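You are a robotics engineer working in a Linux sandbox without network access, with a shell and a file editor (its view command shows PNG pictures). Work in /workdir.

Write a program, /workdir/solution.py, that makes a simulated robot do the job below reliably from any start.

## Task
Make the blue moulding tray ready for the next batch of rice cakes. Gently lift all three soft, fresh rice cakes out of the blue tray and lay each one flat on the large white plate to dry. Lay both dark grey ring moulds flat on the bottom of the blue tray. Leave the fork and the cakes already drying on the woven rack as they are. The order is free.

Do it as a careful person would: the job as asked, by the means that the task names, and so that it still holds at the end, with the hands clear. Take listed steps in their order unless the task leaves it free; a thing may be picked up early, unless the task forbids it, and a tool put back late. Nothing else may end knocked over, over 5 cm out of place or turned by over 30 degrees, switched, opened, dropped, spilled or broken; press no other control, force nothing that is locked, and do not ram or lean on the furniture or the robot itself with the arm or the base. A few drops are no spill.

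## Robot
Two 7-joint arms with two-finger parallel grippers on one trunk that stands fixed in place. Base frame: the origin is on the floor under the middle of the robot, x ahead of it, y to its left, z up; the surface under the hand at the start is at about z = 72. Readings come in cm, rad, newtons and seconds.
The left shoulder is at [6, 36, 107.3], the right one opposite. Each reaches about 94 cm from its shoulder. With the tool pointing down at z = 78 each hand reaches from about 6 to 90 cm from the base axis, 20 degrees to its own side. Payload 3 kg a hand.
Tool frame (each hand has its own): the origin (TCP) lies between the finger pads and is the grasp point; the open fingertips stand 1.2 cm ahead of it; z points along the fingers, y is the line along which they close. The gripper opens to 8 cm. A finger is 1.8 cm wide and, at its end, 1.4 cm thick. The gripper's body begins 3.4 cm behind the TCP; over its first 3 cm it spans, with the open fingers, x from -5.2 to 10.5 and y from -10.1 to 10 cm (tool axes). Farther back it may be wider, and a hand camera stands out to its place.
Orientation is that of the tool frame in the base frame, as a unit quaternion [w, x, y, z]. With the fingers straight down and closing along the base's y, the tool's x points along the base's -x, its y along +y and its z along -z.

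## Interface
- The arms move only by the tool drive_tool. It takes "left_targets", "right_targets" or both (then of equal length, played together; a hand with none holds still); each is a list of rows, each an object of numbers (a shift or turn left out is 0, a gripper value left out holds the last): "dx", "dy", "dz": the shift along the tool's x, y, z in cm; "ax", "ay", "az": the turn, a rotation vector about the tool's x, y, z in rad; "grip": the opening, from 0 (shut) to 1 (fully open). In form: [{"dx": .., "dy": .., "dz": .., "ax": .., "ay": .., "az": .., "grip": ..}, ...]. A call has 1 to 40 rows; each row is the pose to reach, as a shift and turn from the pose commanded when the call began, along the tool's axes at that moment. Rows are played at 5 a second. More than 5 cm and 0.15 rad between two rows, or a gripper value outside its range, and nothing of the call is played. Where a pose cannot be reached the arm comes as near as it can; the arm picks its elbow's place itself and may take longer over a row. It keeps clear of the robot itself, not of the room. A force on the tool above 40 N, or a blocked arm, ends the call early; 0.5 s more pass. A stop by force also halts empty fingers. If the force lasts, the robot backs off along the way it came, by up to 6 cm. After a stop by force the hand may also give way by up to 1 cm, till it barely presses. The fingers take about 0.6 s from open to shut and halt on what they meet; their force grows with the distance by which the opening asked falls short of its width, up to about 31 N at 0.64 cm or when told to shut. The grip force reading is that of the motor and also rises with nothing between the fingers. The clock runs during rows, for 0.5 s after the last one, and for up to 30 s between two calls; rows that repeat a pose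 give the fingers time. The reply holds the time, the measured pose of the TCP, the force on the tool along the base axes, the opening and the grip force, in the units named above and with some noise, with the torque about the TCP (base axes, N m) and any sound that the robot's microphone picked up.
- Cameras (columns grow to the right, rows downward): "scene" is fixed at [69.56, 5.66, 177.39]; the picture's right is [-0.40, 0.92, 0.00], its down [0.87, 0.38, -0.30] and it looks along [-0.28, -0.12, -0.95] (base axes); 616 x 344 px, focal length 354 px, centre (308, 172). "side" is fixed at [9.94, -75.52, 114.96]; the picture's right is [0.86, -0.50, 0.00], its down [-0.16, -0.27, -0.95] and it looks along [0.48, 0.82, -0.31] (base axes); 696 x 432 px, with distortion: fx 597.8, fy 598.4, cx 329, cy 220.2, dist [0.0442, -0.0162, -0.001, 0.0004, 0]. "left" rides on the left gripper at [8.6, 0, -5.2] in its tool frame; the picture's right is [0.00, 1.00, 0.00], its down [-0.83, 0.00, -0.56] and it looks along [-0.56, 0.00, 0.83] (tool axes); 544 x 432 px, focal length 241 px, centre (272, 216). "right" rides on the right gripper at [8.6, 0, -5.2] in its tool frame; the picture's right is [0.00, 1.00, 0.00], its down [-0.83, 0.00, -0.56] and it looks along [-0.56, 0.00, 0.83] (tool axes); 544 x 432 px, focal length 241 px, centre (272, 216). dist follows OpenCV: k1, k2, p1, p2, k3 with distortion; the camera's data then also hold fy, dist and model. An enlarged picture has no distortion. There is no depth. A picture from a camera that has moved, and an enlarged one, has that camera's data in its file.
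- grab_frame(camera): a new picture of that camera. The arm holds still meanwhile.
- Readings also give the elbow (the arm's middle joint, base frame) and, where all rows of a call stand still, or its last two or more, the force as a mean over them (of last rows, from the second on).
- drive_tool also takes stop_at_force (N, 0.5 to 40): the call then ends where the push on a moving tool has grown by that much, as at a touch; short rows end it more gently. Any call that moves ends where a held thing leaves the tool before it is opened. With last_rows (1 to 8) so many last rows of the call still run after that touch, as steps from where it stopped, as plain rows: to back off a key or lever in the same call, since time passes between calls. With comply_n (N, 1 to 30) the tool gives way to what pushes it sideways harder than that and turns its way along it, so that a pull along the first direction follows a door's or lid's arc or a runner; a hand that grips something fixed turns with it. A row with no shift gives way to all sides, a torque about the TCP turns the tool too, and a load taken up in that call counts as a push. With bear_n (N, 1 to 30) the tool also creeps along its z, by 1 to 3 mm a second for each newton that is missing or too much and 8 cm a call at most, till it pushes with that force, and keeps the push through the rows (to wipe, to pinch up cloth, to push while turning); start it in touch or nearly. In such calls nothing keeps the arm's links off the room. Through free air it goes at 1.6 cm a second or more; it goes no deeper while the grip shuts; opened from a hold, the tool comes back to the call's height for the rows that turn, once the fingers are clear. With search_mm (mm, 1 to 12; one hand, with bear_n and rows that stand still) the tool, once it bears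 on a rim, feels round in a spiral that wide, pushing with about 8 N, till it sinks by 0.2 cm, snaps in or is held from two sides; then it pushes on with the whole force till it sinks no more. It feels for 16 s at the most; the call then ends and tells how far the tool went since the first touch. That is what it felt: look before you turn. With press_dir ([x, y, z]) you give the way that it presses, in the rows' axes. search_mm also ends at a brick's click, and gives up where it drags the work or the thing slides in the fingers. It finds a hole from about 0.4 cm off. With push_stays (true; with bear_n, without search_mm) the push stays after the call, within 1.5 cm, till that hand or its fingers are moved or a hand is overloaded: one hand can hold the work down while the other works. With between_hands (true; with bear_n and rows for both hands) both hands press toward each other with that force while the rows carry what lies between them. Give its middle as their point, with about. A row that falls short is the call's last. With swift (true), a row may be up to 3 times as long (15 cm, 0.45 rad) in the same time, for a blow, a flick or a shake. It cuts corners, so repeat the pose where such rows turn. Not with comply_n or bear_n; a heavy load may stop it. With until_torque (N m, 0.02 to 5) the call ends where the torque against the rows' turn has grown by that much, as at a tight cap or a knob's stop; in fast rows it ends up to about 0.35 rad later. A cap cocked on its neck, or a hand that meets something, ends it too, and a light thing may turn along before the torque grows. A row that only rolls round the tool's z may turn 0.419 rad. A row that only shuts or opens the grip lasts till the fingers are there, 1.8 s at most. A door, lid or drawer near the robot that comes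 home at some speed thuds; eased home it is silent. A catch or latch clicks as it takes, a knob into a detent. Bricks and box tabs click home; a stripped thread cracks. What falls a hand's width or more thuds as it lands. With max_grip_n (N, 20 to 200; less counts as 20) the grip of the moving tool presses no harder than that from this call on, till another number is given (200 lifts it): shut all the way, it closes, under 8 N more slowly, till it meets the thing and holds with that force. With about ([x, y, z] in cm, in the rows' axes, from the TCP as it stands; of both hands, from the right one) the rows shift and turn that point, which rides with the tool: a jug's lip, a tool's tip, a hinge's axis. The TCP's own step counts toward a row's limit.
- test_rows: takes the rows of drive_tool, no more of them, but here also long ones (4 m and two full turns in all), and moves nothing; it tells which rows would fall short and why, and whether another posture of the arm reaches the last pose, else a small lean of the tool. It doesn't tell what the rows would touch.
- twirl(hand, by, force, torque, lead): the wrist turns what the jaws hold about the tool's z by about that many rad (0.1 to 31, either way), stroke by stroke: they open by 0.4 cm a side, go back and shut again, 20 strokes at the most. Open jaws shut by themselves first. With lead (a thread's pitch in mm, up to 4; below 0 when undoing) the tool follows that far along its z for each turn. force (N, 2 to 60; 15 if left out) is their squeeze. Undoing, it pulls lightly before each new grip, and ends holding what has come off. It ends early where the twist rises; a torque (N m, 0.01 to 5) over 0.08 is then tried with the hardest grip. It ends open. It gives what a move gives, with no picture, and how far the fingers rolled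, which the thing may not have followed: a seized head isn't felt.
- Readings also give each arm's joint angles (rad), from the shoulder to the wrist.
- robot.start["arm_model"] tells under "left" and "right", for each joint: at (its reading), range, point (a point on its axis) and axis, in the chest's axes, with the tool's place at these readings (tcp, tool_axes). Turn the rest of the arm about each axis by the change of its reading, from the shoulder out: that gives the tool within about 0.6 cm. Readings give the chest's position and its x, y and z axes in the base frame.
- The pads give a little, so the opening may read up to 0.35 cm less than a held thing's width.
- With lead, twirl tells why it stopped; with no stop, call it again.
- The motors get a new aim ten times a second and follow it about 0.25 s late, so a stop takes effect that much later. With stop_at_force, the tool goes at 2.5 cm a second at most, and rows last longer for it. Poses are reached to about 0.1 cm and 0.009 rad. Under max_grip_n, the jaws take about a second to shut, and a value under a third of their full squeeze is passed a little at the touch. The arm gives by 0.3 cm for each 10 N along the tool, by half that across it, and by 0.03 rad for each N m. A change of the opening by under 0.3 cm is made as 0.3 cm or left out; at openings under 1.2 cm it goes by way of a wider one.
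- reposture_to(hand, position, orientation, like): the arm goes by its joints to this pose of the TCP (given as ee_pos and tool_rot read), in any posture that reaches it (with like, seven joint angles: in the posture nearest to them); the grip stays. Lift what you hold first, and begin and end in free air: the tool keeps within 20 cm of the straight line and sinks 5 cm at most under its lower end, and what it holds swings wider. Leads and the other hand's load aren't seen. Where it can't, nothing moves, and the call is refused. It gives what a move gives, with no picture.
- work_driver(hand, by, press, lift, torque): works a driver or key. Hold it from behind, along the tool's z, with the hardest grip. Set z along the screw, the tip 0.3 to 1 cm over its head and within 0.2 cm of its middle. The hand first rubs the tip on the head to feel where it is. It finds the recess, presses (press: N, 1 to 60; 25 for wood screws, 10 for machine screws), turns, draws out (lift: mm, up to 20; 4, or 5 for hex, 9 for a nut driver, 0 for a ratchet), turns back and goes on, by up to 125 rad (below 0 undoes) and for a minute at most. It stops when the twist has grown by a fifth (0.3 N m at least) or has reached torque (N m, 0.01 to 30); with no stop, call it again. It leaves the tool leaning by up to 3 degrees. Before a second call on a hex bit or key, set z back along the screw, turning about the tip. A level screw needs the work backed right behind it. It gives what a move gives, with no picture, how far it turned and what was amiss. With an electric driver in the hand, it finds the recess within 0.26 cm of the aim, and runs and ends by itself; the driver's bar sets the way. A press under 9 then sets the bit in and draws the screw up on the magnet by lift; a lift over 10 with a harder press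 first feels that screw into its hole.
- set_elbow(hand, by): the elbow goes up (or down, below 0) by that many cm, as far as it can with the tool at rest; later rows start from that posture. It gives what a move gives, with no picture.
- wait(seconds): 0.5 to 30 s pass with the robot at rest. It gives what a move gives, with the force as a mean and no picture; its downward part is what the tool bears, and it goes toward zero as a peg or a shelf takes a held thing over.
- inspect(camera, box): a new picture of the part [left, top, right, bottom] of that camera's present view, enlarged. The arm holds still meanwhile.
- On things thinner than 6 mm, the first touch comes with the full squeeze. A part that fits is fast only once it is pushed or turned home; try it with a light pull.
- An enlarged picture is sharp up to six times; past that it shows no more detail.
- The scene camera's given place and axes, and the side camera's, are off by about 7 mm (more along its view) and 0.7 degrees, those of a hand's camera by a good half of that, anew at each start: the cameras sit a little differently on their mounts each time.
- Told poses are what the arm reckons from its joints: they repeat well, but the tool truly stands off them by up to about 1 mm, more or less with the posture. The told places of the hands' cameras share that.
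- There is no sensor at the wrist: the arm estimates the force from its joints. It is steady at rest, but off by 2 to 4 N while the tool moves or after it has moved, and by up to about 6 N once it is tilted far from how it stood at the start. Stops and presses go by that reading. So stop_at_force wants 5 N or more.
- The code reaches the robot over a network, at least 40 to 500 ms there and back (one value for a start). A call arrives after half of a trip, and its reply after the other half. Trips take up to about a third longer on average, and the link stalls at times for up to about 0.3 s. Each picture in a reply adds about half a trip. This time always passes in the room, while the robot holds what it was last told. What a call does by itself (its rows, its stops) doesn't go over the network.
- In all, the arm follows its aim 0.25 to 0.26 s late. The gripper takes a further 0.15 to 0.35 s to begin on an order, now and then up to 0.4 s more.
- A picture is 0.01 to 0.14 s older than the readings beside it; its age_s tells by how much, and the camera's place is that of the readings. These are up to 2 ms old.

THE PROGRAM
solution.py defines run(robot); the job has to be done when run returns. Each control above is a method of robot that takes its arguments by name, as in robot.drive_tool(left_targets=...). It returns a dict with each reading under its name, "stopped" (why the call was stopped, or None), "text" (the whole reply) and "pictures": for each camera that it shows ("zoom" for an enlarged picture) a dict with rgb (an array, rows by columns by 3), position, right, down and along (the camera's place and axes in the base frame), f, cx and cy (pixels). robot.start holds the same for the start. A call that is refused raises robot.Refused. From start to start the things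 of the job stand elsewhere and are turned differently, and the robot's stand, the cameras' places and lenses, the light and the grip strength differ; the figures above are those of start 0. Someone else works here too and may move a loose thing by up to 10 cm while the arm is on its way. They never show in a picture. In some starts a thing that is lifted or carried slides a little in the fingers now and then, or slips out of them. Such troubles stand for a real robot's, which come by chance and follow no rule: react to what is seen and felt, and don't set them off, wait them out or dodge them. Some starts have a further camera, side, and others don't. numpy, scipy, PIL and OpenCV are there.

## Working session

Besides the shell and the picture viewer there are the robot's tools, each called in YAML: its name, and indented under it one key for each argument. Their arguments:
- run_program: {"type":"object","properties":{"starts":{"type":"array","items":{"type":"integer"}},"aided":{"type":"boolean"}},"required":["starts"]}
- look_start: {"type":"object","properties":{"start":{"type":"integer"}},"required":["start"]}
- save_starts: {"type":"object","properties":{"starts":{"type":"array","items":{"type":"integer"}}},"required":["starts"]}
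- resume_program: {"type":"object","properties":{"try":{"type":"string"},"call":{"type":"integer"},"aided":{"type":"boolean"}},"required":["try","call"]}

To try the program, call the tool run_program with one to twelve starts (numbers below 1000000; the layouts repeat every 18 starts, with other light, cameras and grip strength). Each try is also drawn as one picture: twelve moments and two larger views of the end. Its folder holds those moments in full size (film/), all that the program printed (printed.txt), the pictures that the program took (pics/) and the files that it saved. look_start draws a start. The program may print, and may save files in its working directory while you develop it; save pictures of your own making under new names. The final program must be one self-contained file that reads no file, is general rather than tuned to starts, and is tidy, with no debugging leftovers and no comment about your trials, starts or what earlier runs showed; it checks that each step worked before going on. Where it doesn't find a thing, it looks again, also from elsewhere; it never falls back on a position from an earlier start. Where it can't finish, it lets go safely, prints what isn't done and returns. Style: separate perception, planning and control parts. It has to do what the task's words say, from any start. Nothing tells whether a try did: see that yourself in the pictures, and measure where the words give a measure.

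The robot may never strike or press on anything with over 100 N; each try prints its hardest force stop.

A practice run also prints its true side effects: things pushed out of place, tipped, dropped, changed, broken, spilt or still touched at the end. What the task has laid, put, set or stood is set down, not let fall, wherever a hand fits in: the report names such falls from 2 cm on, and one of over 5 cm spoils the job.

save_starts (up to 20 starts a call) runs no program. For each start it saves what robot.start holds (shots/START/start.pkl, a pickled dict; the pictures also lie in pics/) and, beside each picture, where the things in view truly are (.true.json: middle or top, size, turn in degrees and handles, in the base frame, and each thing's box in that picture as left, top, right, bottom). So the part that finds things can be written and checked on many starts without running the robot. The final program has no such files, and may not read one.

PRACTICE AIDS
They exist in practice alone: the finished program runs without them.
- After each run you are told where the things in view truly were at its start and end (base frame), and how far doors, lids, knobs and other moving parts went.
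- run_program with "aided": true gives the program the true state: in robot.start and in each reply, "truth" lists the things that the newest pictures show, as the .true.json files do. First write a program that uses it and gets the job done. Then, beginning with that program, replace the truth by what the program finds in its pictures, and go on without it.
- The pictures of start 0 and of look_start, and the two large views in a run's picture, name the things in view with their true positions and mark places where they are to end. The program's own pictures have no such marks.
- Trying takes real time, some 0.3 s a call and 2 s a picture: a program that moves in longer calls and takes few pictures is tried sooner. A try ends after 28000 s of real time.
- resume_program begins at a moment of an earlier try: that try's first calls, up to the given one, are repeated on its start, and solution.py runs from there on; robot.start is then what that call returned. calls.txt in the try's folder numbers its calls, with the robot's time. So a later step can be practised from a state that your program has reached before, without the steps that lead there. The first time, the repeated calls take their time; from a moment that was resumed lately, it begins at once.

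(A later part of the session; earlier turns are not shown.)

View /workdir/dev/m.png

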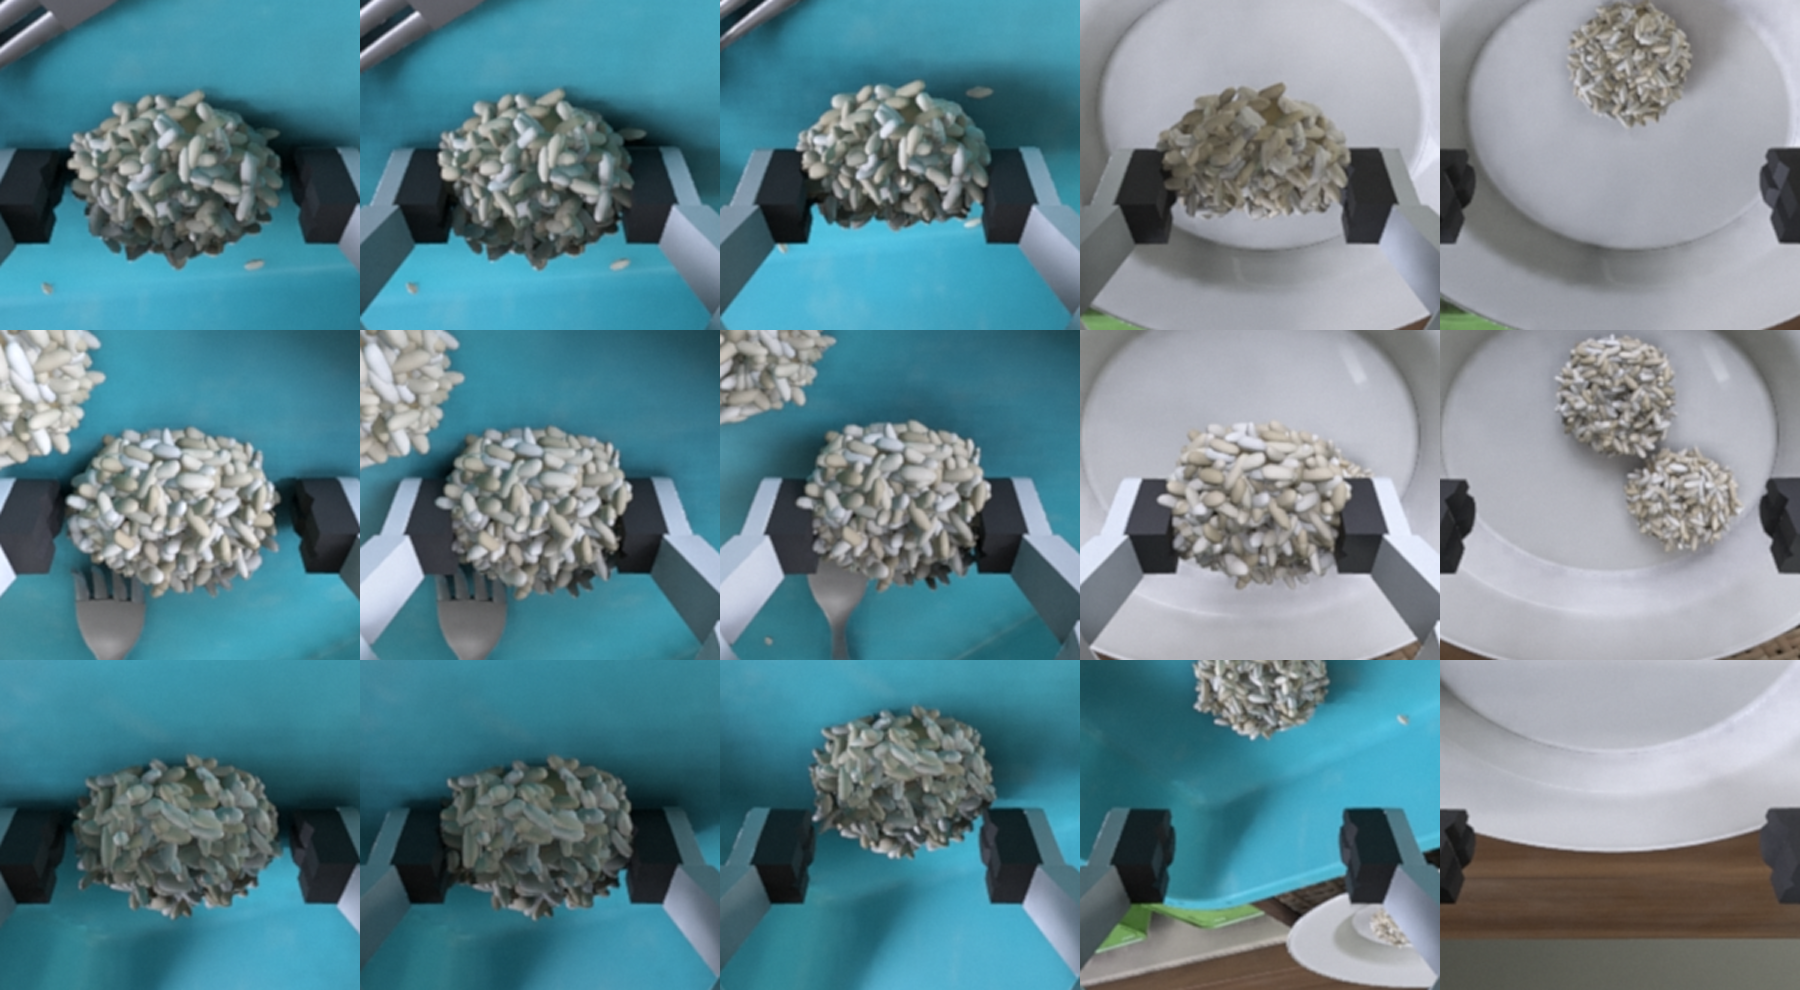

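```bash
cd /workdir && for s in 19 22 28; do grep -h -B1 -A5 "max_grip" runs/008_start$s/log.txt | grep " t " | awk '{for(i=1;i<=NF;i++) if($i=="w") printf "%s:%s/%s ", $1,$(i+1),$(i+2)}'; echo; echo; done; grep -h "w [34]\.[0-9]* " runs/006_start0/log.txt | awk '{for(i=1;i<=NF;i++) if($i=="w") printf "%s:%s ", $1,$(i+1)}'; echo;  sed -n 20,30p runs/008_start19/log.txt | cut -c1-200; grep -n "grip" runs/008_start19/calls.txt | head -5 | cut -c1-250
```

```text
8:6.41/0.0 9:6.41/0.1 10:6.41/0.2 11:6.41/0.0 12:4.14/0.0 14:4.32/0.1 21:4.32/0.3 22:5.62/0.0 23:5.62/0.1 24:5.62/0.1 25:7.99/0.1 26:7.99/0.1 28:7.99/0.1 32:6.41/0.1 33:6.41/0.0 34:6.41/0.0 35:6.41/0.1 36:4.25/0.4 38:4.14/0.6 45:4.14/0.2 46:5.54/0.1 47:5.54/0.0 48:5.54/0.0 49:7.96/0.0 50:7.96/0.0 52:7.96/0.1 56:6.34/0.1 57:6.34/0.1 58:6.34/0.1 59:6.34/0.1 60:4.57/0.0 62:4.54/0.2 69:4.54/0.0 70:5.54/0.1 71:5.54/0.0 72:5.54/0.0 73:7.96/0.1 74:7.96/0.0 

8:6.41/0.0 9:6.41/0.1 10:6.41/0.0 11:6.41/0.1 12:4.62/0.0 14:4.54/0.1 21:4.54/0.1 22:5.63/0.1 23:5.63/0.0 24:5.63/0.0 25:8.01/0.0 26:8.01/0.0 28:8.01/0.1 32:6.41/0.1 33:6.41/0.1 34:6.41/0.0 35:6.41/0.1 36:4.31/0.1 38:4.31/0.3 45:4.31/0.0 46:5.6/0.1 47:5.6/0.0 48:5.6/0.0 49:8.01/0.1 50:8.01/0.0 52:8.01/0.1 57:6.41/0.0 58:6.41/0.1 59:6.41/0.1 60:6.41/0.3 61:3.98/0.2 63:4.09/0.4 70:4.06/0.1 71:5.57/0.0 72:5.57/0.0 73:5.57/0.1 74:7.98/0.1 75:7.98/0.1 

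8:6.4/0.0 9:6.4/0.1 10:6.4/0.0 11:6.4/0.0 12:4.4/0.2 14:4.4/0.1 21:4.4/0.3 22:5.62/0.1 23:5.62/0.2 24:5.62/0.0 25:8.0/0.0 26:8.0/0.0 28:8.0/0.1 32:6.4/0.1 33:6.4/0.0 34:6.4/0.0 35:6.4/0.1 36:4.15/0.6 38:4.33/0.4 45:4.33/0.0 46:5.62/0.0 47:5.62/0.0 48:5.62/0.1 49:8.0/0.0 50:8.0/0.1 52:8.0/0.2 56:6.4/0.1 57:6.4/0.0 58:6.4/0.1 59:6.4/0.1 60:4.15/0.3 62:4.12/0.1 69:4.12/0.0 70:5.62/0.0 71:5.62/0.1 72:5.62/0.0 73:8.0/0.1 74:8.0/0.0 

13:4.07 15:4.03 17:4.03 19:4.03 21:4.03 22:4.03 23:4.03 39:4.03 41:4.03 43:4.33 44:3.84 46:3.84 48:3.84 64:4.03 66:4.14 68:4.14 70:4.14 71:4.14 72:4.1 88:3.99 90:4.18 92:4.18 93:3.69 95:3.69 97:3.69 113:4.03 115:4.03 117:4.33 119:4.33 120:4.33 121:4.33 137:4.22 139:4.22 141:4.22 142:3.84 144:3.84 146:3.84 162:4.03 164:4.1 166:4.1 167:3.72 169:3.72 171:3.72 188:4.22 190:4.22 192:4.22 193:3.72 195:3.72 197:3.72 213:4.22 215:4.22 217:4.22 218:3.72 220:3.72 222:3.72 
8 t 15.9 r 2 {'max_grip_n': 20} [38.33, -4.94, 80.34] [-0.15 -0.01 -0.  ] F [-0.5, -0.2, -0.3] w 6.41 0.0  
9 t 17.5 r 4  [38.45, -4.94, 80.35] [-0.16  0.   -0.  ] F [-0.8, 0.0, -0.6] w 6.41 0.1  
10 t 21.2 r 15 {'stop_at_force': 10} [38.4, -4.95, 74.68] [-0.14  0.   -0.  ] F [0.5, 0.8, -0.1] w 6.41 0.2  
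11 t 24.4 r 16 {'stop_at_force': 5} [38.41, -4.95, 73.6] [-0.15  0.    0.  ] F [-0.3, 0.7, 0.5] w 6.41 0.0 stopped in row 12 (right hand): the force on the tool changed by as much as was asked; the co
12 t 26.9 r 2 {'max_grip_n': 20} [38.42, -4.95, 73.6] [-0.15  0.    0.  ] F [0.0, 0.7, 0.2] w 4.14 0.0  
13 LOOK right [('fresh', [33.3, -13.2, 73.0]), ('dinne', [75.1, -11.8, 73.5]), ('fresh', [39.4, -15.2, 73.0]), ('fresh', [38.7, -4.9, 73.0]), ('ring ', [53.8, -2.3, 72.6]), ('blue ', [33.9, -7.9, 72.3
14 t 29.4 r 7  [38.36, -4.95, 75.2] [-0.15  0.    0.  ] F [-0.2, 0.4, -0.6] w 4.32 0.1  
15 LOOK right [('fresh', [33.3, -13.2, 73.0]), ('dinne', [75.1, -11.8, 73.5]), ('fresh', [39.4, -15.2, 73.0]), ('fresh', [38.6, -5.0, 74.1]), ('ring ', [53.8, -2.3, 72.6]), ('blue ', [33.9, -7.9, 72.3
NCC 0.68 1 -7
   plan_set_down Pose(position=array([73.26, -8.26, 74.17]), angles=array([-1.05, -0.2 ,  0.  ])) cpu 0.5
16 t 32.5 r 6  [38.46, -4.96, 80.25] [-0.15  0.    0.  ] F [-0.6, 1.5, -0.6] w 4.32 0.2  
```

```bash
cd /workdir && cat src/a_head.py src/b_perception.py
```

```text
"""Move the three fresh rice cakes from the blue tray to the white plate, then lay the two
ring moulds in the tray.

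Lengths are in cm, angles in rad, places in the robot's base frame. The parts are:
perception (pictures to things), planning (things to hand poses), control (hand poses to
robot calls) and the job, which surveys, moves one thing and surveys again till all is done.
"""
from dataclasses import dataclass, field, replace
from itertools import combinations, product
from typing import Optional

import cv2
import numpy as np
from scipy.optimize import minimize
from scipy.spatial.transform import Rotation


@dataclass(frozen=True)
class Kind:
    """A kind of thing to be moved: how many there are, where they go, their size, and the
    openings of the hand with which one is approached, held and let go."""
    name: str
    count: int
    destination: str
    radius: float
    height: float
    approach: float
    hold: float
    release: float


CAKE = Kind("rice cake", 3, "plate", radius=2.5, height=1.7, approach=6.4, hold=4.2, release=5.6)
RING = Kind("ring mould", 2, "tray", radius=2.95, height=1.2, approach=7.4, hold=0.0, release=7.0)
RING_WALL = 0.35

# What the things lie on.
RACK_Z = 72.0
PLATE_RADIUS, PLATE_WELL, PLATE_SHOULDER = 13.55, 6.7, 8.8
PLATE_FLOOR_Z, PLATE_SHOULDER_Z, PLATE_RIM_Z = 72.8, 74.25, 74.8
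TRAY_HALF, TRAY_CORNER = np.array([18.15, 14.0]), 3.0
TRAY_FLOOR_Z, TRAY_RIM_Z = 72.35, 77.25
TRAY_RIM_WIDTH, TRAY_WALL_INSET = 1.3, 3.2

# The robot. The hand's measures are in its tool frame.
SIDES = {"left": 1, "right": -1}
SHOULDER = np.array([6.0, 36.0, 107.3])
WRIST_REACH, WRIST_BACK, WRIST_ASIDE = (26.0, 71.3), 20.73, 8.8
WRIST_TURN, WRIST_TURN_MIDDLE = 2.65, np.pi / 4
FULL_OPENING = 8.0
CAMERA_PLACE = np.array([8.645, 0.0, -5.22])
CAMERA_AXES = np.array([[0.0, 1.0, 0.0], [-0.8271, 0.0, -0.562], [-0.562, 0.0, 0.8271]])


class StepFailed(Exception):
    """A step did not have its effect. The job looks again and goes on from what it sees."""


def unit(angle):
    return np.stack([np.cos(angle), np.sin(angle)], -1)


def circle(count):
    return unit(np.arange(count) * 2 * np.pi / count)


def grid(centre, half, step):
    ticks = np.arange(-half, half + step / 2, step)
    return np.stack(np.meshgrid(centre[0] + ticks, centre[1] + ticks, indexing="ij"), -1)


def at_height(xy, z):
    xy = np.asarray(xy, float)
    return np.concatenate([xy, np.broadcast_to(z, xy.shape[:-1])[..., None]], -1)


def distance(a, b):
    """Horizontal distance."""
    return np.linalg.norm(np.asarray(a)[..., :2] - np.asarray(b)[..., :2], axis=-1)


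@dataclass
class Tray:
    xy: np.ndarray
    yaw: float
    rim_z = TRAY_RIM_Z
    floor_inset = TRAY_WALL_INSET

    @property
    def axes(self):
        return np.array([unit(self.yaw), unit(self.yaw + np.pi / 2)])

    def inset(self, xy):
        """How far points lie inside the outer edge (below 0: outside)."""
        beyond = np.abs((np.asarray(xy) - self.xy) @ self.axes.T) - (TRAY_HALF - TRAY_CORNER)
        return (TRAY_CORNER - np.linalg.norm(np.maximum(beyond, 0), axis=-1)
                - np.minimum(beyond.max(-1), 0))

    def height(self, xy):
        return np.interp(self.inset(xy), [TRAY_RIM_WIDTH, TRAY_WALL_INSET],
                         [TRAY_RIM_Z, TRAY_FLOOR_Z])

    def outline(self):
        """Points along the four straight outer edges, and their outward normals."""
        points, normals = [], []
        for axis, sign in product((0, 1), (1, -1)):
            length = TRAY_HALF[1 - axis] - TRAY_CORNER
            for along in np.arange(-length, length, 0.7):
                normals.append(sign * self.axes[axis])
                points.append(self.xy + normals[-1] * TRAY_HALF[axis]
                              + along * self.axes[1 - axis])
        return np.array(points), np.array(normals)


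@dataclass
class Plate:
    xy: np.ndarray
    rim_z = PLATE_RIM_Z
    floor_inset = PLATE_RADIUS - PLATE_WELL

    def inset(self, xy):
        """How far points lie inside the outer edge (below 0: outside)."""
        return PLATE_RADIUS - distance(xy, self.xy)

    def height(self, xy):
        return np.interp(distance(xy, self.xy), [PLATE_WELL, PLATE_SHOULDER, PLATE_RADIUS],
                         [PLATE_FLOOR_Z, PLATE_SHOULDER_Z, PLATE_RIM_Z])


@dataclass(eq=False)
class Thing:
    """A cake or a ring on a support ("tray", "plate" or "rack"), whose height there is ground.
    Its match is the share of its outline that was seen."""
    kind: Kind
    support: str
    xy: np.ndarray
    ground: float
    match: float = 0.0

    @property
    def middle(self):
        return self.ground + self.kind.height / 2


@dataclass
class Scene:
    """What is known of the work place. Dishes are the tray and the plate, by name. Clutter holds,
    for each support, top points of what lies there and is to be left alone."""
    dishes: dict = field(default_factory=dict)
    things: list = field(default_factory=list)
    clutter: dict = field(default_factory=dict)

    def of_kind(self, kind):
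        return [thing for thing in self.things if thing.kind is kind]

    def on(self, support):
        return [thing for thing in self.things if thing.support == support]

    def ground(self, support, xy):
        return RACK_Z if support == "rack" else float(self.dishes[support].height(xy))

    def add(self, things):
        """Take in newly seen things; each replaces what was known at its place."""
        self.things = things + [old for old in self.things
                                if all(distance(old.xy, new.xy) > 2 for new in things)]

    def clear(self, support):
        self.things = [thing for thing in self.things if thing.support != support]
        self.clutter.pop(support, None)


# ---------------------------------------------------------------------------- perception

def blur(image, sigma):
    return cv2.GaussianBlur(image.astype(np.float32), (0, 0), sigma)


def disc(radius, step):
    return cv2.getStructuringElement(cv2.MORPH_ELLIPSE, (2 * round(radius / step) + 1,) * 2)


def lookup(image, pixels):
    """Interpolated values of an image at pixel places given in an array of rows by columns."""
    return cv2.remap(image, (pixels - 0.5).astype(np.float32), None, cv2.INTER_LINEAR)


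def tool_pixels(picture, points, mount_error):
    """Where points of the tool frame show in a hand camera's picture."""
    local = (points - CAMERA_PLACE - mount_error) @ CAMERA_AXES.T
    return picture["f"] * local[..., :2] / local[..., 2:] + [picture["cx"], picture["cy"]]


def measure_mount_error(picture, opening):
    """How far the camera truly sits from its told place, from the outline of the dark finger
    pads. Gives the shift in the tool frame and the quality of the match."""
    inner, outer = opening / 2 + 0.05, opening / 2 + 0.94
    shoulder, front, back, low, high = opening / 2 + 0.82, 0.88, -0.82, 0.93, -0.59
    edges = np.array([[(front, outer, low), (front, outer, high)],
                      [(front, shoulder, high), (back, shoulder, high)],
                      [(front, inner, low), (front, outer, low)],
                      [(back, shoulder, high), (back, inner, high)]])
    edges = np.concatenate([edges, edges * [1, -1, 1]])
    pads = np.repeat([[front, opening / 2 + 0.5, high], [front, -opening / 2 - 0.5, high]], 4, 0)
    ends = tool_pixels(picture, edges, 0)
    normals = (ends[:, 1] - ends[:, 0])[:, ::-1] * [-1, 1]
    normals /= np.linalg.norm(normals, axis=1, keepdims=True)
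    normals *= np.sign(((ends[:, 0] - tool_pixels(picture, pads, 0)) * normals).sum(1))[:, None]
    shares = np.linspace(0.12, 0.88, 10)[:, None]
    points = (edges[:, :1] + shares * (edges[:, 1:] - edges[:, :1])).reshape(-1, 3)
    normals = np.repeat(normals, len(shares), 0)
    light = np.log(blur(picture["rgb"].max(2), 0.8) + 10)

    def match(shifts, gap, gain):
        pixels = tool_pixels(picture, points, shifts[:, None])
        rise = lookup(light, pixels + gap * normals) - lookup(light, pixels - gap * normals)
        return np.tanh(gain * rise).mean(1)

    ticks = np.arange(-1.4, 1.41, 0.1)
    shifts = np.array(list(product(ticks, ticks, ticks)))
    rough = shifts[np.argmax(match(shifts, 2.5, 2.0))]
    fine = minimize(lambda shift: -match(shift[None], 1.2, 0.7)[0], rough, method="Nelder-Mead",
                    options={"initial_simplex": rough + 0.04 * np.eye(4, 3), "xatol": 0.003})
    return fine.x, -fine.fun


class View:
    """A hand camera's picture, as feature images that are read at points of the room."""

    def __init__(self, picture, mount_error, opening, holding=False):
        self.picture, self.mount_error = picture, mount_error
        self.axes = np.array([picture["right"], picture["down"], picture["along"]], float)
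        self.position = picture["position"] + (CAMERA_AXES @ mount_error) @ self.axes
        red, green, blue = np.moveaxis(np.log(blur(picture["rgb"], 1.0) + 12), 2, 0)
        self.light = np.log(blur(picture["rgb"].mean(2), 0.6) + 12)
        self.blue = np.minimum(green, blue) - red - 3 * np.maximum(green - blue - 0.08, 0)
        self.green = green - np.maximum(red, blue)
        self.cool = blue - red
        self.white = np.minimum(np.minimum(red, green), blue)
        self.uncovered = self._uncovered(opening, holding)

    def _uncovered(self, opening, holding):
        """The part of the picture that neither the hand nor its load hides."""
        mask = np.zeros(self.light.shape, np.uint8)
        mask[2:int(0.915 * len(mask)), 2:-2] = 1
        levels = [(1.3, 1.1, -0.2, 1.7), (-0.8, 1.1, -0.2, 1.8), (-3.5, 1.5, 0.6, 3.2)]
        solids = [[(x * half, side * (opening / 2 + y), z)
                   for z, half, *span in pair for x in (1, -1) for y in span]
                  for side in (1, -1) for pair in (levels[:2], levels[1:])]
        if holding:
            solids.append(np.concatenate([at_height(3.3 * circle(16), z) for z in (-0.7, 2.0)]))
        for solid in solids:
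            pixels = tool_pixels(self.picture, np.array(solid), self.mount_error)
            cv2.fillConvexPoly(mask, cv2.convexHull(np.round(pixels).astype(np.int32)), 0)
        return mask

    def pixels(self, points):
        local = (points - self.position) @ self.axes.T
        pixels = self.picture["f"] * local[..., :2] / np.maximum(local[..., 2:], 1e-3)
        return np.clip(pixels + [self.picture["cx"], self.picture["cy"]], 0, self.light.shape[::-1])

    def sees(self, points):
        """Which points of the room are in sight."""
        columns, rows = np.moveaxis(self.pixels(points).astype(int), -1, 0)
        return np.pad(self.uncovered, (0, 1))[rows, columns] > 0

    def read(self, feature, xy, z):
        """A feature's values at points (rows by columns) of height z, and which are in sight."""
        points = at_height(xy, z)
        return lookup(feature, self.pixels(points)), self.sees(points)

    def slant(self, xy, z):
        """Sideways run of the line of sight for each cm of height."""
        return (xy - self.position[:2]) / (self.position[2] - z)

    def footprint(self, half, step):
        """A grid over the piece of the work top that the camera looks at."""
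        ahead = self.axes[2] - 0.2 * self.axes[1]
        return grid((self.position + ahead * (RACK_Z - self.position[2]) / ahead[2])[:2], half, step)

    def grain(self, xy, z):
        """Feature image of rice-grain texture at the scale that it has at this place."""
        scale = self.picture["f"] / ((at_height(xy, z) - self.position) @ self.axes[2])
        return blur(np.abs(self.light - blur(self.light, 0.2 * scale)), 0.18 * scale)


def edge_offsets(view, feature, points, normals, z, reach, least):
    """Where the feature falls most steeply along each normal, and whether it falls by least.
    Also tells which of these lines are in sight."""
    steps = np.linspace(-reach, reach, 41)
    values, seen = view.read(feature, points[:, None] + steps[:, None] * normals[:, None], z)
    values = cv2.blur(values, (3, 1))
    fall = np.maximum(values[:, :-4] - values[:, 4:], 0)
    near_peak = np.abs(np.arange(fall.shape[1]) - fall.argmax(1)[:, None]) <= 3
    weights = fall ** 2 * near_peak + 1e-12
    offsets = (weights * steps[2:-2]).sum(1) / weights.sum(1)
    seen = seen.all(1)
    return offsets, seen & (fall.max(1) > least), seen


def robust_solve(terms, offsets, found, tolerance, stiffness=0.01):
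    """Least squares that ignores stray offsets. Gives the solution and the rows that agree."""
    weights = found.astype(float)
    damping = np.diag(np.broadcast_to(stiffness, terms.shape[1]))
    for scale in (8, 4, 2, 1.4, 1, 1):
        solution = np.linalg.solve(terms.T * weights @ terms + damping, terms.T * weights @ offsets)
        misses = offsets - terms @ solution
        weights = found / (1 + (misses / (scale * tolerance)) ** 2) ** 2
    return solution, found & (np.abs(misses) < 2 * tolerance)


def shifted(values, radius, count, step):
    """Copies of a map that hold the values found at this radius, one for each direction."""
    return np.array([np.roll(values, tuple(-np.round(radius * way / step).astype(int)), (0, 1))
                     for way in circle(count)])


def peaks(score, xy, least, spacing):
    """Places of the highest scores, best first, at least a spacing apart."""
    score, places = score.copy(), []
    while score.max() > least:
        places.append(xy[np.unravel_index(score.argmax(), score.shape)])
        score[distance(xy, places[-1]) < spacing] = least
    return places


def track_tray(view, tray):
    """The tray's pose refined on its edges, or None if the edges in sight are not there."""
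    for span in (1.5, 0.8):
        points, normals = tray.outline()
        offsets, found, seen = edge_offsets(view, view.blue, points, normals, TRAY_RIM_Z, span, 0.05)
        arms = points - tray.xy
        turn = (arms[:, 0] * normals[:, 1] - arms[:, 1] * normals[:, 0]) / 10
        rise = (view.slant(points, TRAY_RIM_Z) * normals).sum(1)
        change, agree = robust_solve(np.column_stack([normals, turn, rise]), offsets, found, 0.15,
                                     [2.0, 2.0, 2.0, 5.0])
        if agree.sum() < max(0.6 * seen.sum(), 8):
            return None
        tray = Tray(tray.xy + change[:2], tray.yaw + change[2] / 10)
    return tray


def find_tray(view):
    """The tray: a blue rectangle of the right size, wholly in sight."""
    step = 0.3
    xy = view.footprint(50, step)
    blue, seen = view.read(view.blue, xy, TRAY_RIM_Z)
    mask = cv2.morphologyEx(((blue > 0.3) & seen).astype(np.uint8), cv2.MORPH_OPEN, np.ones((3, 3)))
    count, labels, stats, _ = cv2.connectedComponentsWithStats(mask)
    if count < 2:
        return None
    patch = xy[labels == 1 + stats[1:, cv2.CC_STAT_AREA].argmax()].astype(np.float32)
    centre, size, degrees = cv2.minAreaRect(patch)
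    if np.abs(np.sort(size)[::-1] - 2 * TRAY_HALF).max() > 2.5:
        return None
    return track_tray(view, Tray(np.array(centre), np.radians(degrees + 90 * (size[1] > size[0]))))


def track_plate(view, plate):
    """The plate's place refined on its outline, or None if the outline is not there."""
    normals = circle(96)
    for span in (1.5, 1.0):
        points = plate.xy + PLATE_RADIUS * normals
        offsets, found, seen = edge_offsets(view, view.white, points, normals, PLATE_RIM_Z, span, 0.06)
        rise = (view.slant(points, PLATE_RIM_Z) * normals).sum(1)
        change, agree = robust_solve(np.column_stack([normals, rise]), offsets, found, 0.2,
                                     [0.3, 0.3, 0.5])
        if agree.sum() < max(0.6 * seen.sum(), 20) or abs(change[2]) > 1.2:
            return None
        plate = Plate(plate.xy + change[:2])
    return plate


def find_plate(view):
    """The plate: a disc of the right size that is whiter than what lies round it."""
    step = 0.5
    xy = view.footprint(60, step)
    white, seen = view.read(view.white, xy, PLATE_RIM_Z)
    inner, outer = (shifted(white, PLATE_RADIUS + d, 48, step) for d in (-0.9, 0.9))
    both = np.logical_and(*(shifted(seen, PLATE_RADIUS + d, 48, step) for d in (-0.9, 0.9)))
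    score = (np.tanh((inner - outer) / 0.3) * both).sum(0) / np.maximum(both.sum(0), 22)
    plates = (track_plate(view, Plate(place)) for place in peaks(score, xy, 0.5, 4)[:3])
    return next(filter(None, plates), None)


FIND_DISH = {"tray": find_tray, "plate": find_plate}
TRACK_DISH = {"tray": track_tray, "plate": track_plate}


def support_map(view, scene, support, step):
    """A grid over a support, the height of its ground, and the cells that show that support."""
    if support == "rack":
        xy, ground = view.footprint(min(50, 1.6 * (view.position[2] - RACK_Z)), step), RACK_Z
    else:
        centre = scene.dishes[support].xy
        xy, ground = grid(centre, 22, step), scene.ground(support, centre)
    level = ground + 0.7
    shows = view.sees(at_height(xy, level))
    for name, dish in scene.dishes.items():
        inset = dish.inset(xy - view.slant(xy, level) * (dish.rim_z - level))
        shows &= inset > 0.7 if name == support else (inset < -0.3) | (support == "tray")
    return xy, ground, shows


def cake_feature(view, support, place, z):
    """The feature in which rice stands out from this support, and by how much at least."""
    if support == "tray":
        return -view.blue, 0.3
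    if support == "plate":
        return np.log(view.grain(place, z) + 0.004), 0.9
    return blur(view.white + 2 * view.cool, 1.5), 0.3


def ring_feature(view, support):
    """The feature in which a ring stands out from this support, and by how much at least."""
    if support == "tray":
        return -view.blue, 0.12
    if support == "plate":
        return -view.white, 0.3
    return view.cool, 0.05


def rice_mask(view, scene, support, step):
    """A grid over a support and the cells that stand out from it as rice does."""
    xy, ground, shows = support_map(view, scene, support, step)
    if not shows.any():
        return xy, shows
    feature, contrast = cake_feature(view, support, xy[shows].mean(0), ground)
    level = ground + CAKE.height / 2
    values = view.read(feature, xy, level)[0]
    if support == "rack":
        grain = blur(view.read(view.grain(xy[shows].mean(0), ground), xy, level)[0], 0.8 / step)
        shows &= grain > 0.3 * np.percentile(grain[shows], 85)
        shows &= view.read(view.green, xy, level)[0] < 0.08
    return xy, shows & (values > np.percentile(values[shows], 35) + contrast)


def refine(view, scene, kind, support, xy):
    """A thing measured on its outline near a place, or None if no such outline is there."""
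    level = scene.ground(support, xy) + kind.height / 2
    if kind is CAKE:
        feature, contrast = cake_feature(view, support, xy, level)
        half_height, least = 0.35, 0.12 * contrast
    else:
        feature, contrast = ring_feature(view, support)
        half_height, least = RING.height / 2, 0.4 * contrast
    normals = circle(48)
    oval = unit(2 * np.arctan2(normals[:, 1], normals[:, 0]))
    terms = np.column_stack([normals, np.ones(len(normals)), oval])
    for span in (1.0, 0.7, 0.7):
        smear = half_height * np.abs(normals @ view.slant(xy, level))
        points = xy + (kind.radius + smear)[:, None] * normals
        offsets, found, _ = edge_offsets(view, feature, points, normals, level, span, least)
        change, agree = robust_solve(terms, offsets, found, 0.18, [0.1, 0.1, 0.3, 2.0, 2.0])
        xy = xy + change[:2]
    if agree.mean() < 0.45:
        return None
    return Thing(kind, support, xy, scene.ground(support, xy), agree.mean())


def cake_places(view, scene, support):
    """Middles of discs of rice."""
    step = 0.15
    xy, mask = rice_mask(view, scene, support, step)
    mask = (blur(mask, 0.25 / step) > 0.5).astype(np.uint8)
    depth = step * cv2.distanceTransform(mask, cv2.DIST_L2, 5)
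    return peaks(np.where(depth < 4.5, blur(depth, 2), 0), xy, 1.4, 3.6)


def ring_places(view, scene, support):
    """Middles of grey circles that differ from the support both inside and outside."""
    step = 0.2
    xy, ground, shows = support_map(view, scene, support, step)
    feature, contrast = ring_feature(view, support)
    level = ground + RING.height / 2
    values = blur(view.read(feature, xy, level)[0], 0.6)
    shows &= view.read(view.green, xy, level)[0] < 0.12
    radius = RING.radius - RING_WALL / 2
    wall, inner, outer = (shifted(values, radius + d, 20, step) for d in (0, -1.1, 1.1))
    standing_out = np.where(shifted(shows, radius, 20, step), wall - np.maximum(inner, outer), 0)
    return peaks(np.sort(standing_out, axis=0)[5:12].mean(0), xy, contrast, 4)


def find_things(view, scene, kind, support):
    things = []
    for place in (cake_places if kind is CAKE else ring_places)(view, scene, support):
        thing = refine(view, scene, kind, support, place)
        if thing and all(distance(thing.xy, other.xy) > 2 for other in things):
            things.append(thing)
    return things


def find_clutter(view, scene, support):
    """Top points of what else lies on a support: the fork, or the drying cakes."""
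    step = 0.25
    if support == "plate":
        return np.zeros((0, 3))
    if support == "tray":
        xy, ground, shows = support_map(view, scene, support, step)
        blue = view.read(view.blue, xy, ground + 0.6)[0]
        mask = shows & (blue < 0.75 * cv2.morphologyEx(blue, cv2.MORPH_CLOSE, np.ones((17, 17))))
    else:
        xy, mask = rice_mask(view, scene, support, step)
        mask, ground = cv2.morphologyEx((blur(mask, 1.5) > 0.5).astype(np.uint8), cv2.MORPH_OPEN,
                                        disc(1.6, step)) > 0, RACK_Z
    for thing in scene.things:
        mask &= distance(xy, thing.xy) > thing.kind.radius + 0.6
    _, labels, stats, _ = cv2.connectedComponentsWithStats(mask.astype(np.uint8))
    mask &= stats[labels, cv2.CC_STAT_AREA] * step ** 2 > 1.2
    return at_height(xy[mask], ground + 1.5)


def observe(view, scene, support, kinds, close=False):
    """Add what a view shows on a support to the scene. Gives the things seen. From close by the
    drying cakes lie in the hand's shadow, so they are kept as they were known."""
    things = [thing for kind in kinds for thing in find_things(view, scene, kind, support)]
    scene.add(things)
    if not (close and support == "rack"):
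        clutter, known = find_clutter(view, scene, support), scene.clutter.get(support, [])
        if len(known):
            clutter = np.concatenate([clutter, known[~view.sees(known)]])
        scene.clutter[support] = clutter
    return things


def read_scene(views, drying):
    """The scene that some views show. Drying holds the points of the cakes that were on the rack
    at the outset; any other cake there is a fresh one that has strayed."""
    scene = Scene()
    for name, find in FIND_DISH.items():
        dish = next(filter(None, map(find, views)), None)
        if dish:
            scene.dishes[name] = dish
    for view in views:
        for name in scene.dishes:
            observe(view, scene, name, (CAKE, RING))
        observe(view, scene, "rack", [RING])
    if drying is not None and len(drying) and len(scene.of_kind(CAKE)) < CAKE.count:
        for view in views:
            scene.add([cake for cake in find_things(view, scene, CAKE, "rack")
                       if distance(drying, cake.xy).min() > CAKE.radius])
    scene.things = [thing for kind in (CAKE, RING) for thing in
                    sorted(scene.of_kind(kind), key=lambda thing: -thing.match)[:kind.count]]
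    return scene


def missing(scene):
    """The names of what the job needs and the scene lacks."""
    return ([name for name in FIND_DISH if name not in scene.dishes]
            + [kind.name for kind in (CAKE, RING) if len(scene.of_kind(kind)) < kind.count])


def confirm_dish(view, scene, name):
    """Whether a dish is still about where the scene has it; if so, its place is refined."""
    known = scene.dishes[name]
    dish = TRACK_DISH[name](view, known)
    if dish is None or distance(dish.xy, known.xy) > 1.2:
        return False
    scene.dishes[name] = dish
    return True


def measure_slide(before, after):
    """How far the cake between the fingers has slid from one view to the next, by the pattern of
    its grains; None if that pattern is gone."""
    column, row = tool_pixels(before.picture, np.array([0.6, 0, -0.2]), before.mount_error).astype(int)
    patch = blur(before.light, 1.0)[row - 20:row + 20, column - 30:column + 30]
    window = blur(after.light, 1.0)[row - 55:row + 55, column - 45:column + 45]
    _, likeness, _, corner = cv2.minMaxLoc(cv2.matchTemplate(window, patch, cv2.TM_CCOEFF_NORMED))
    pixels_per_cm = before.picture["f"] * CAMERA_PLACE[0] / (CAMERA_PLACE @ CAMERA_PLACE)
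    LOG("NCC", round(likeness, 2), corner[0] - 15, corner[1] - 35)  # DEV
    return np.hypot(corner[0] - 15, corner[1] - 35) / pixels_per_cm if likeness > 0.5 else None
```

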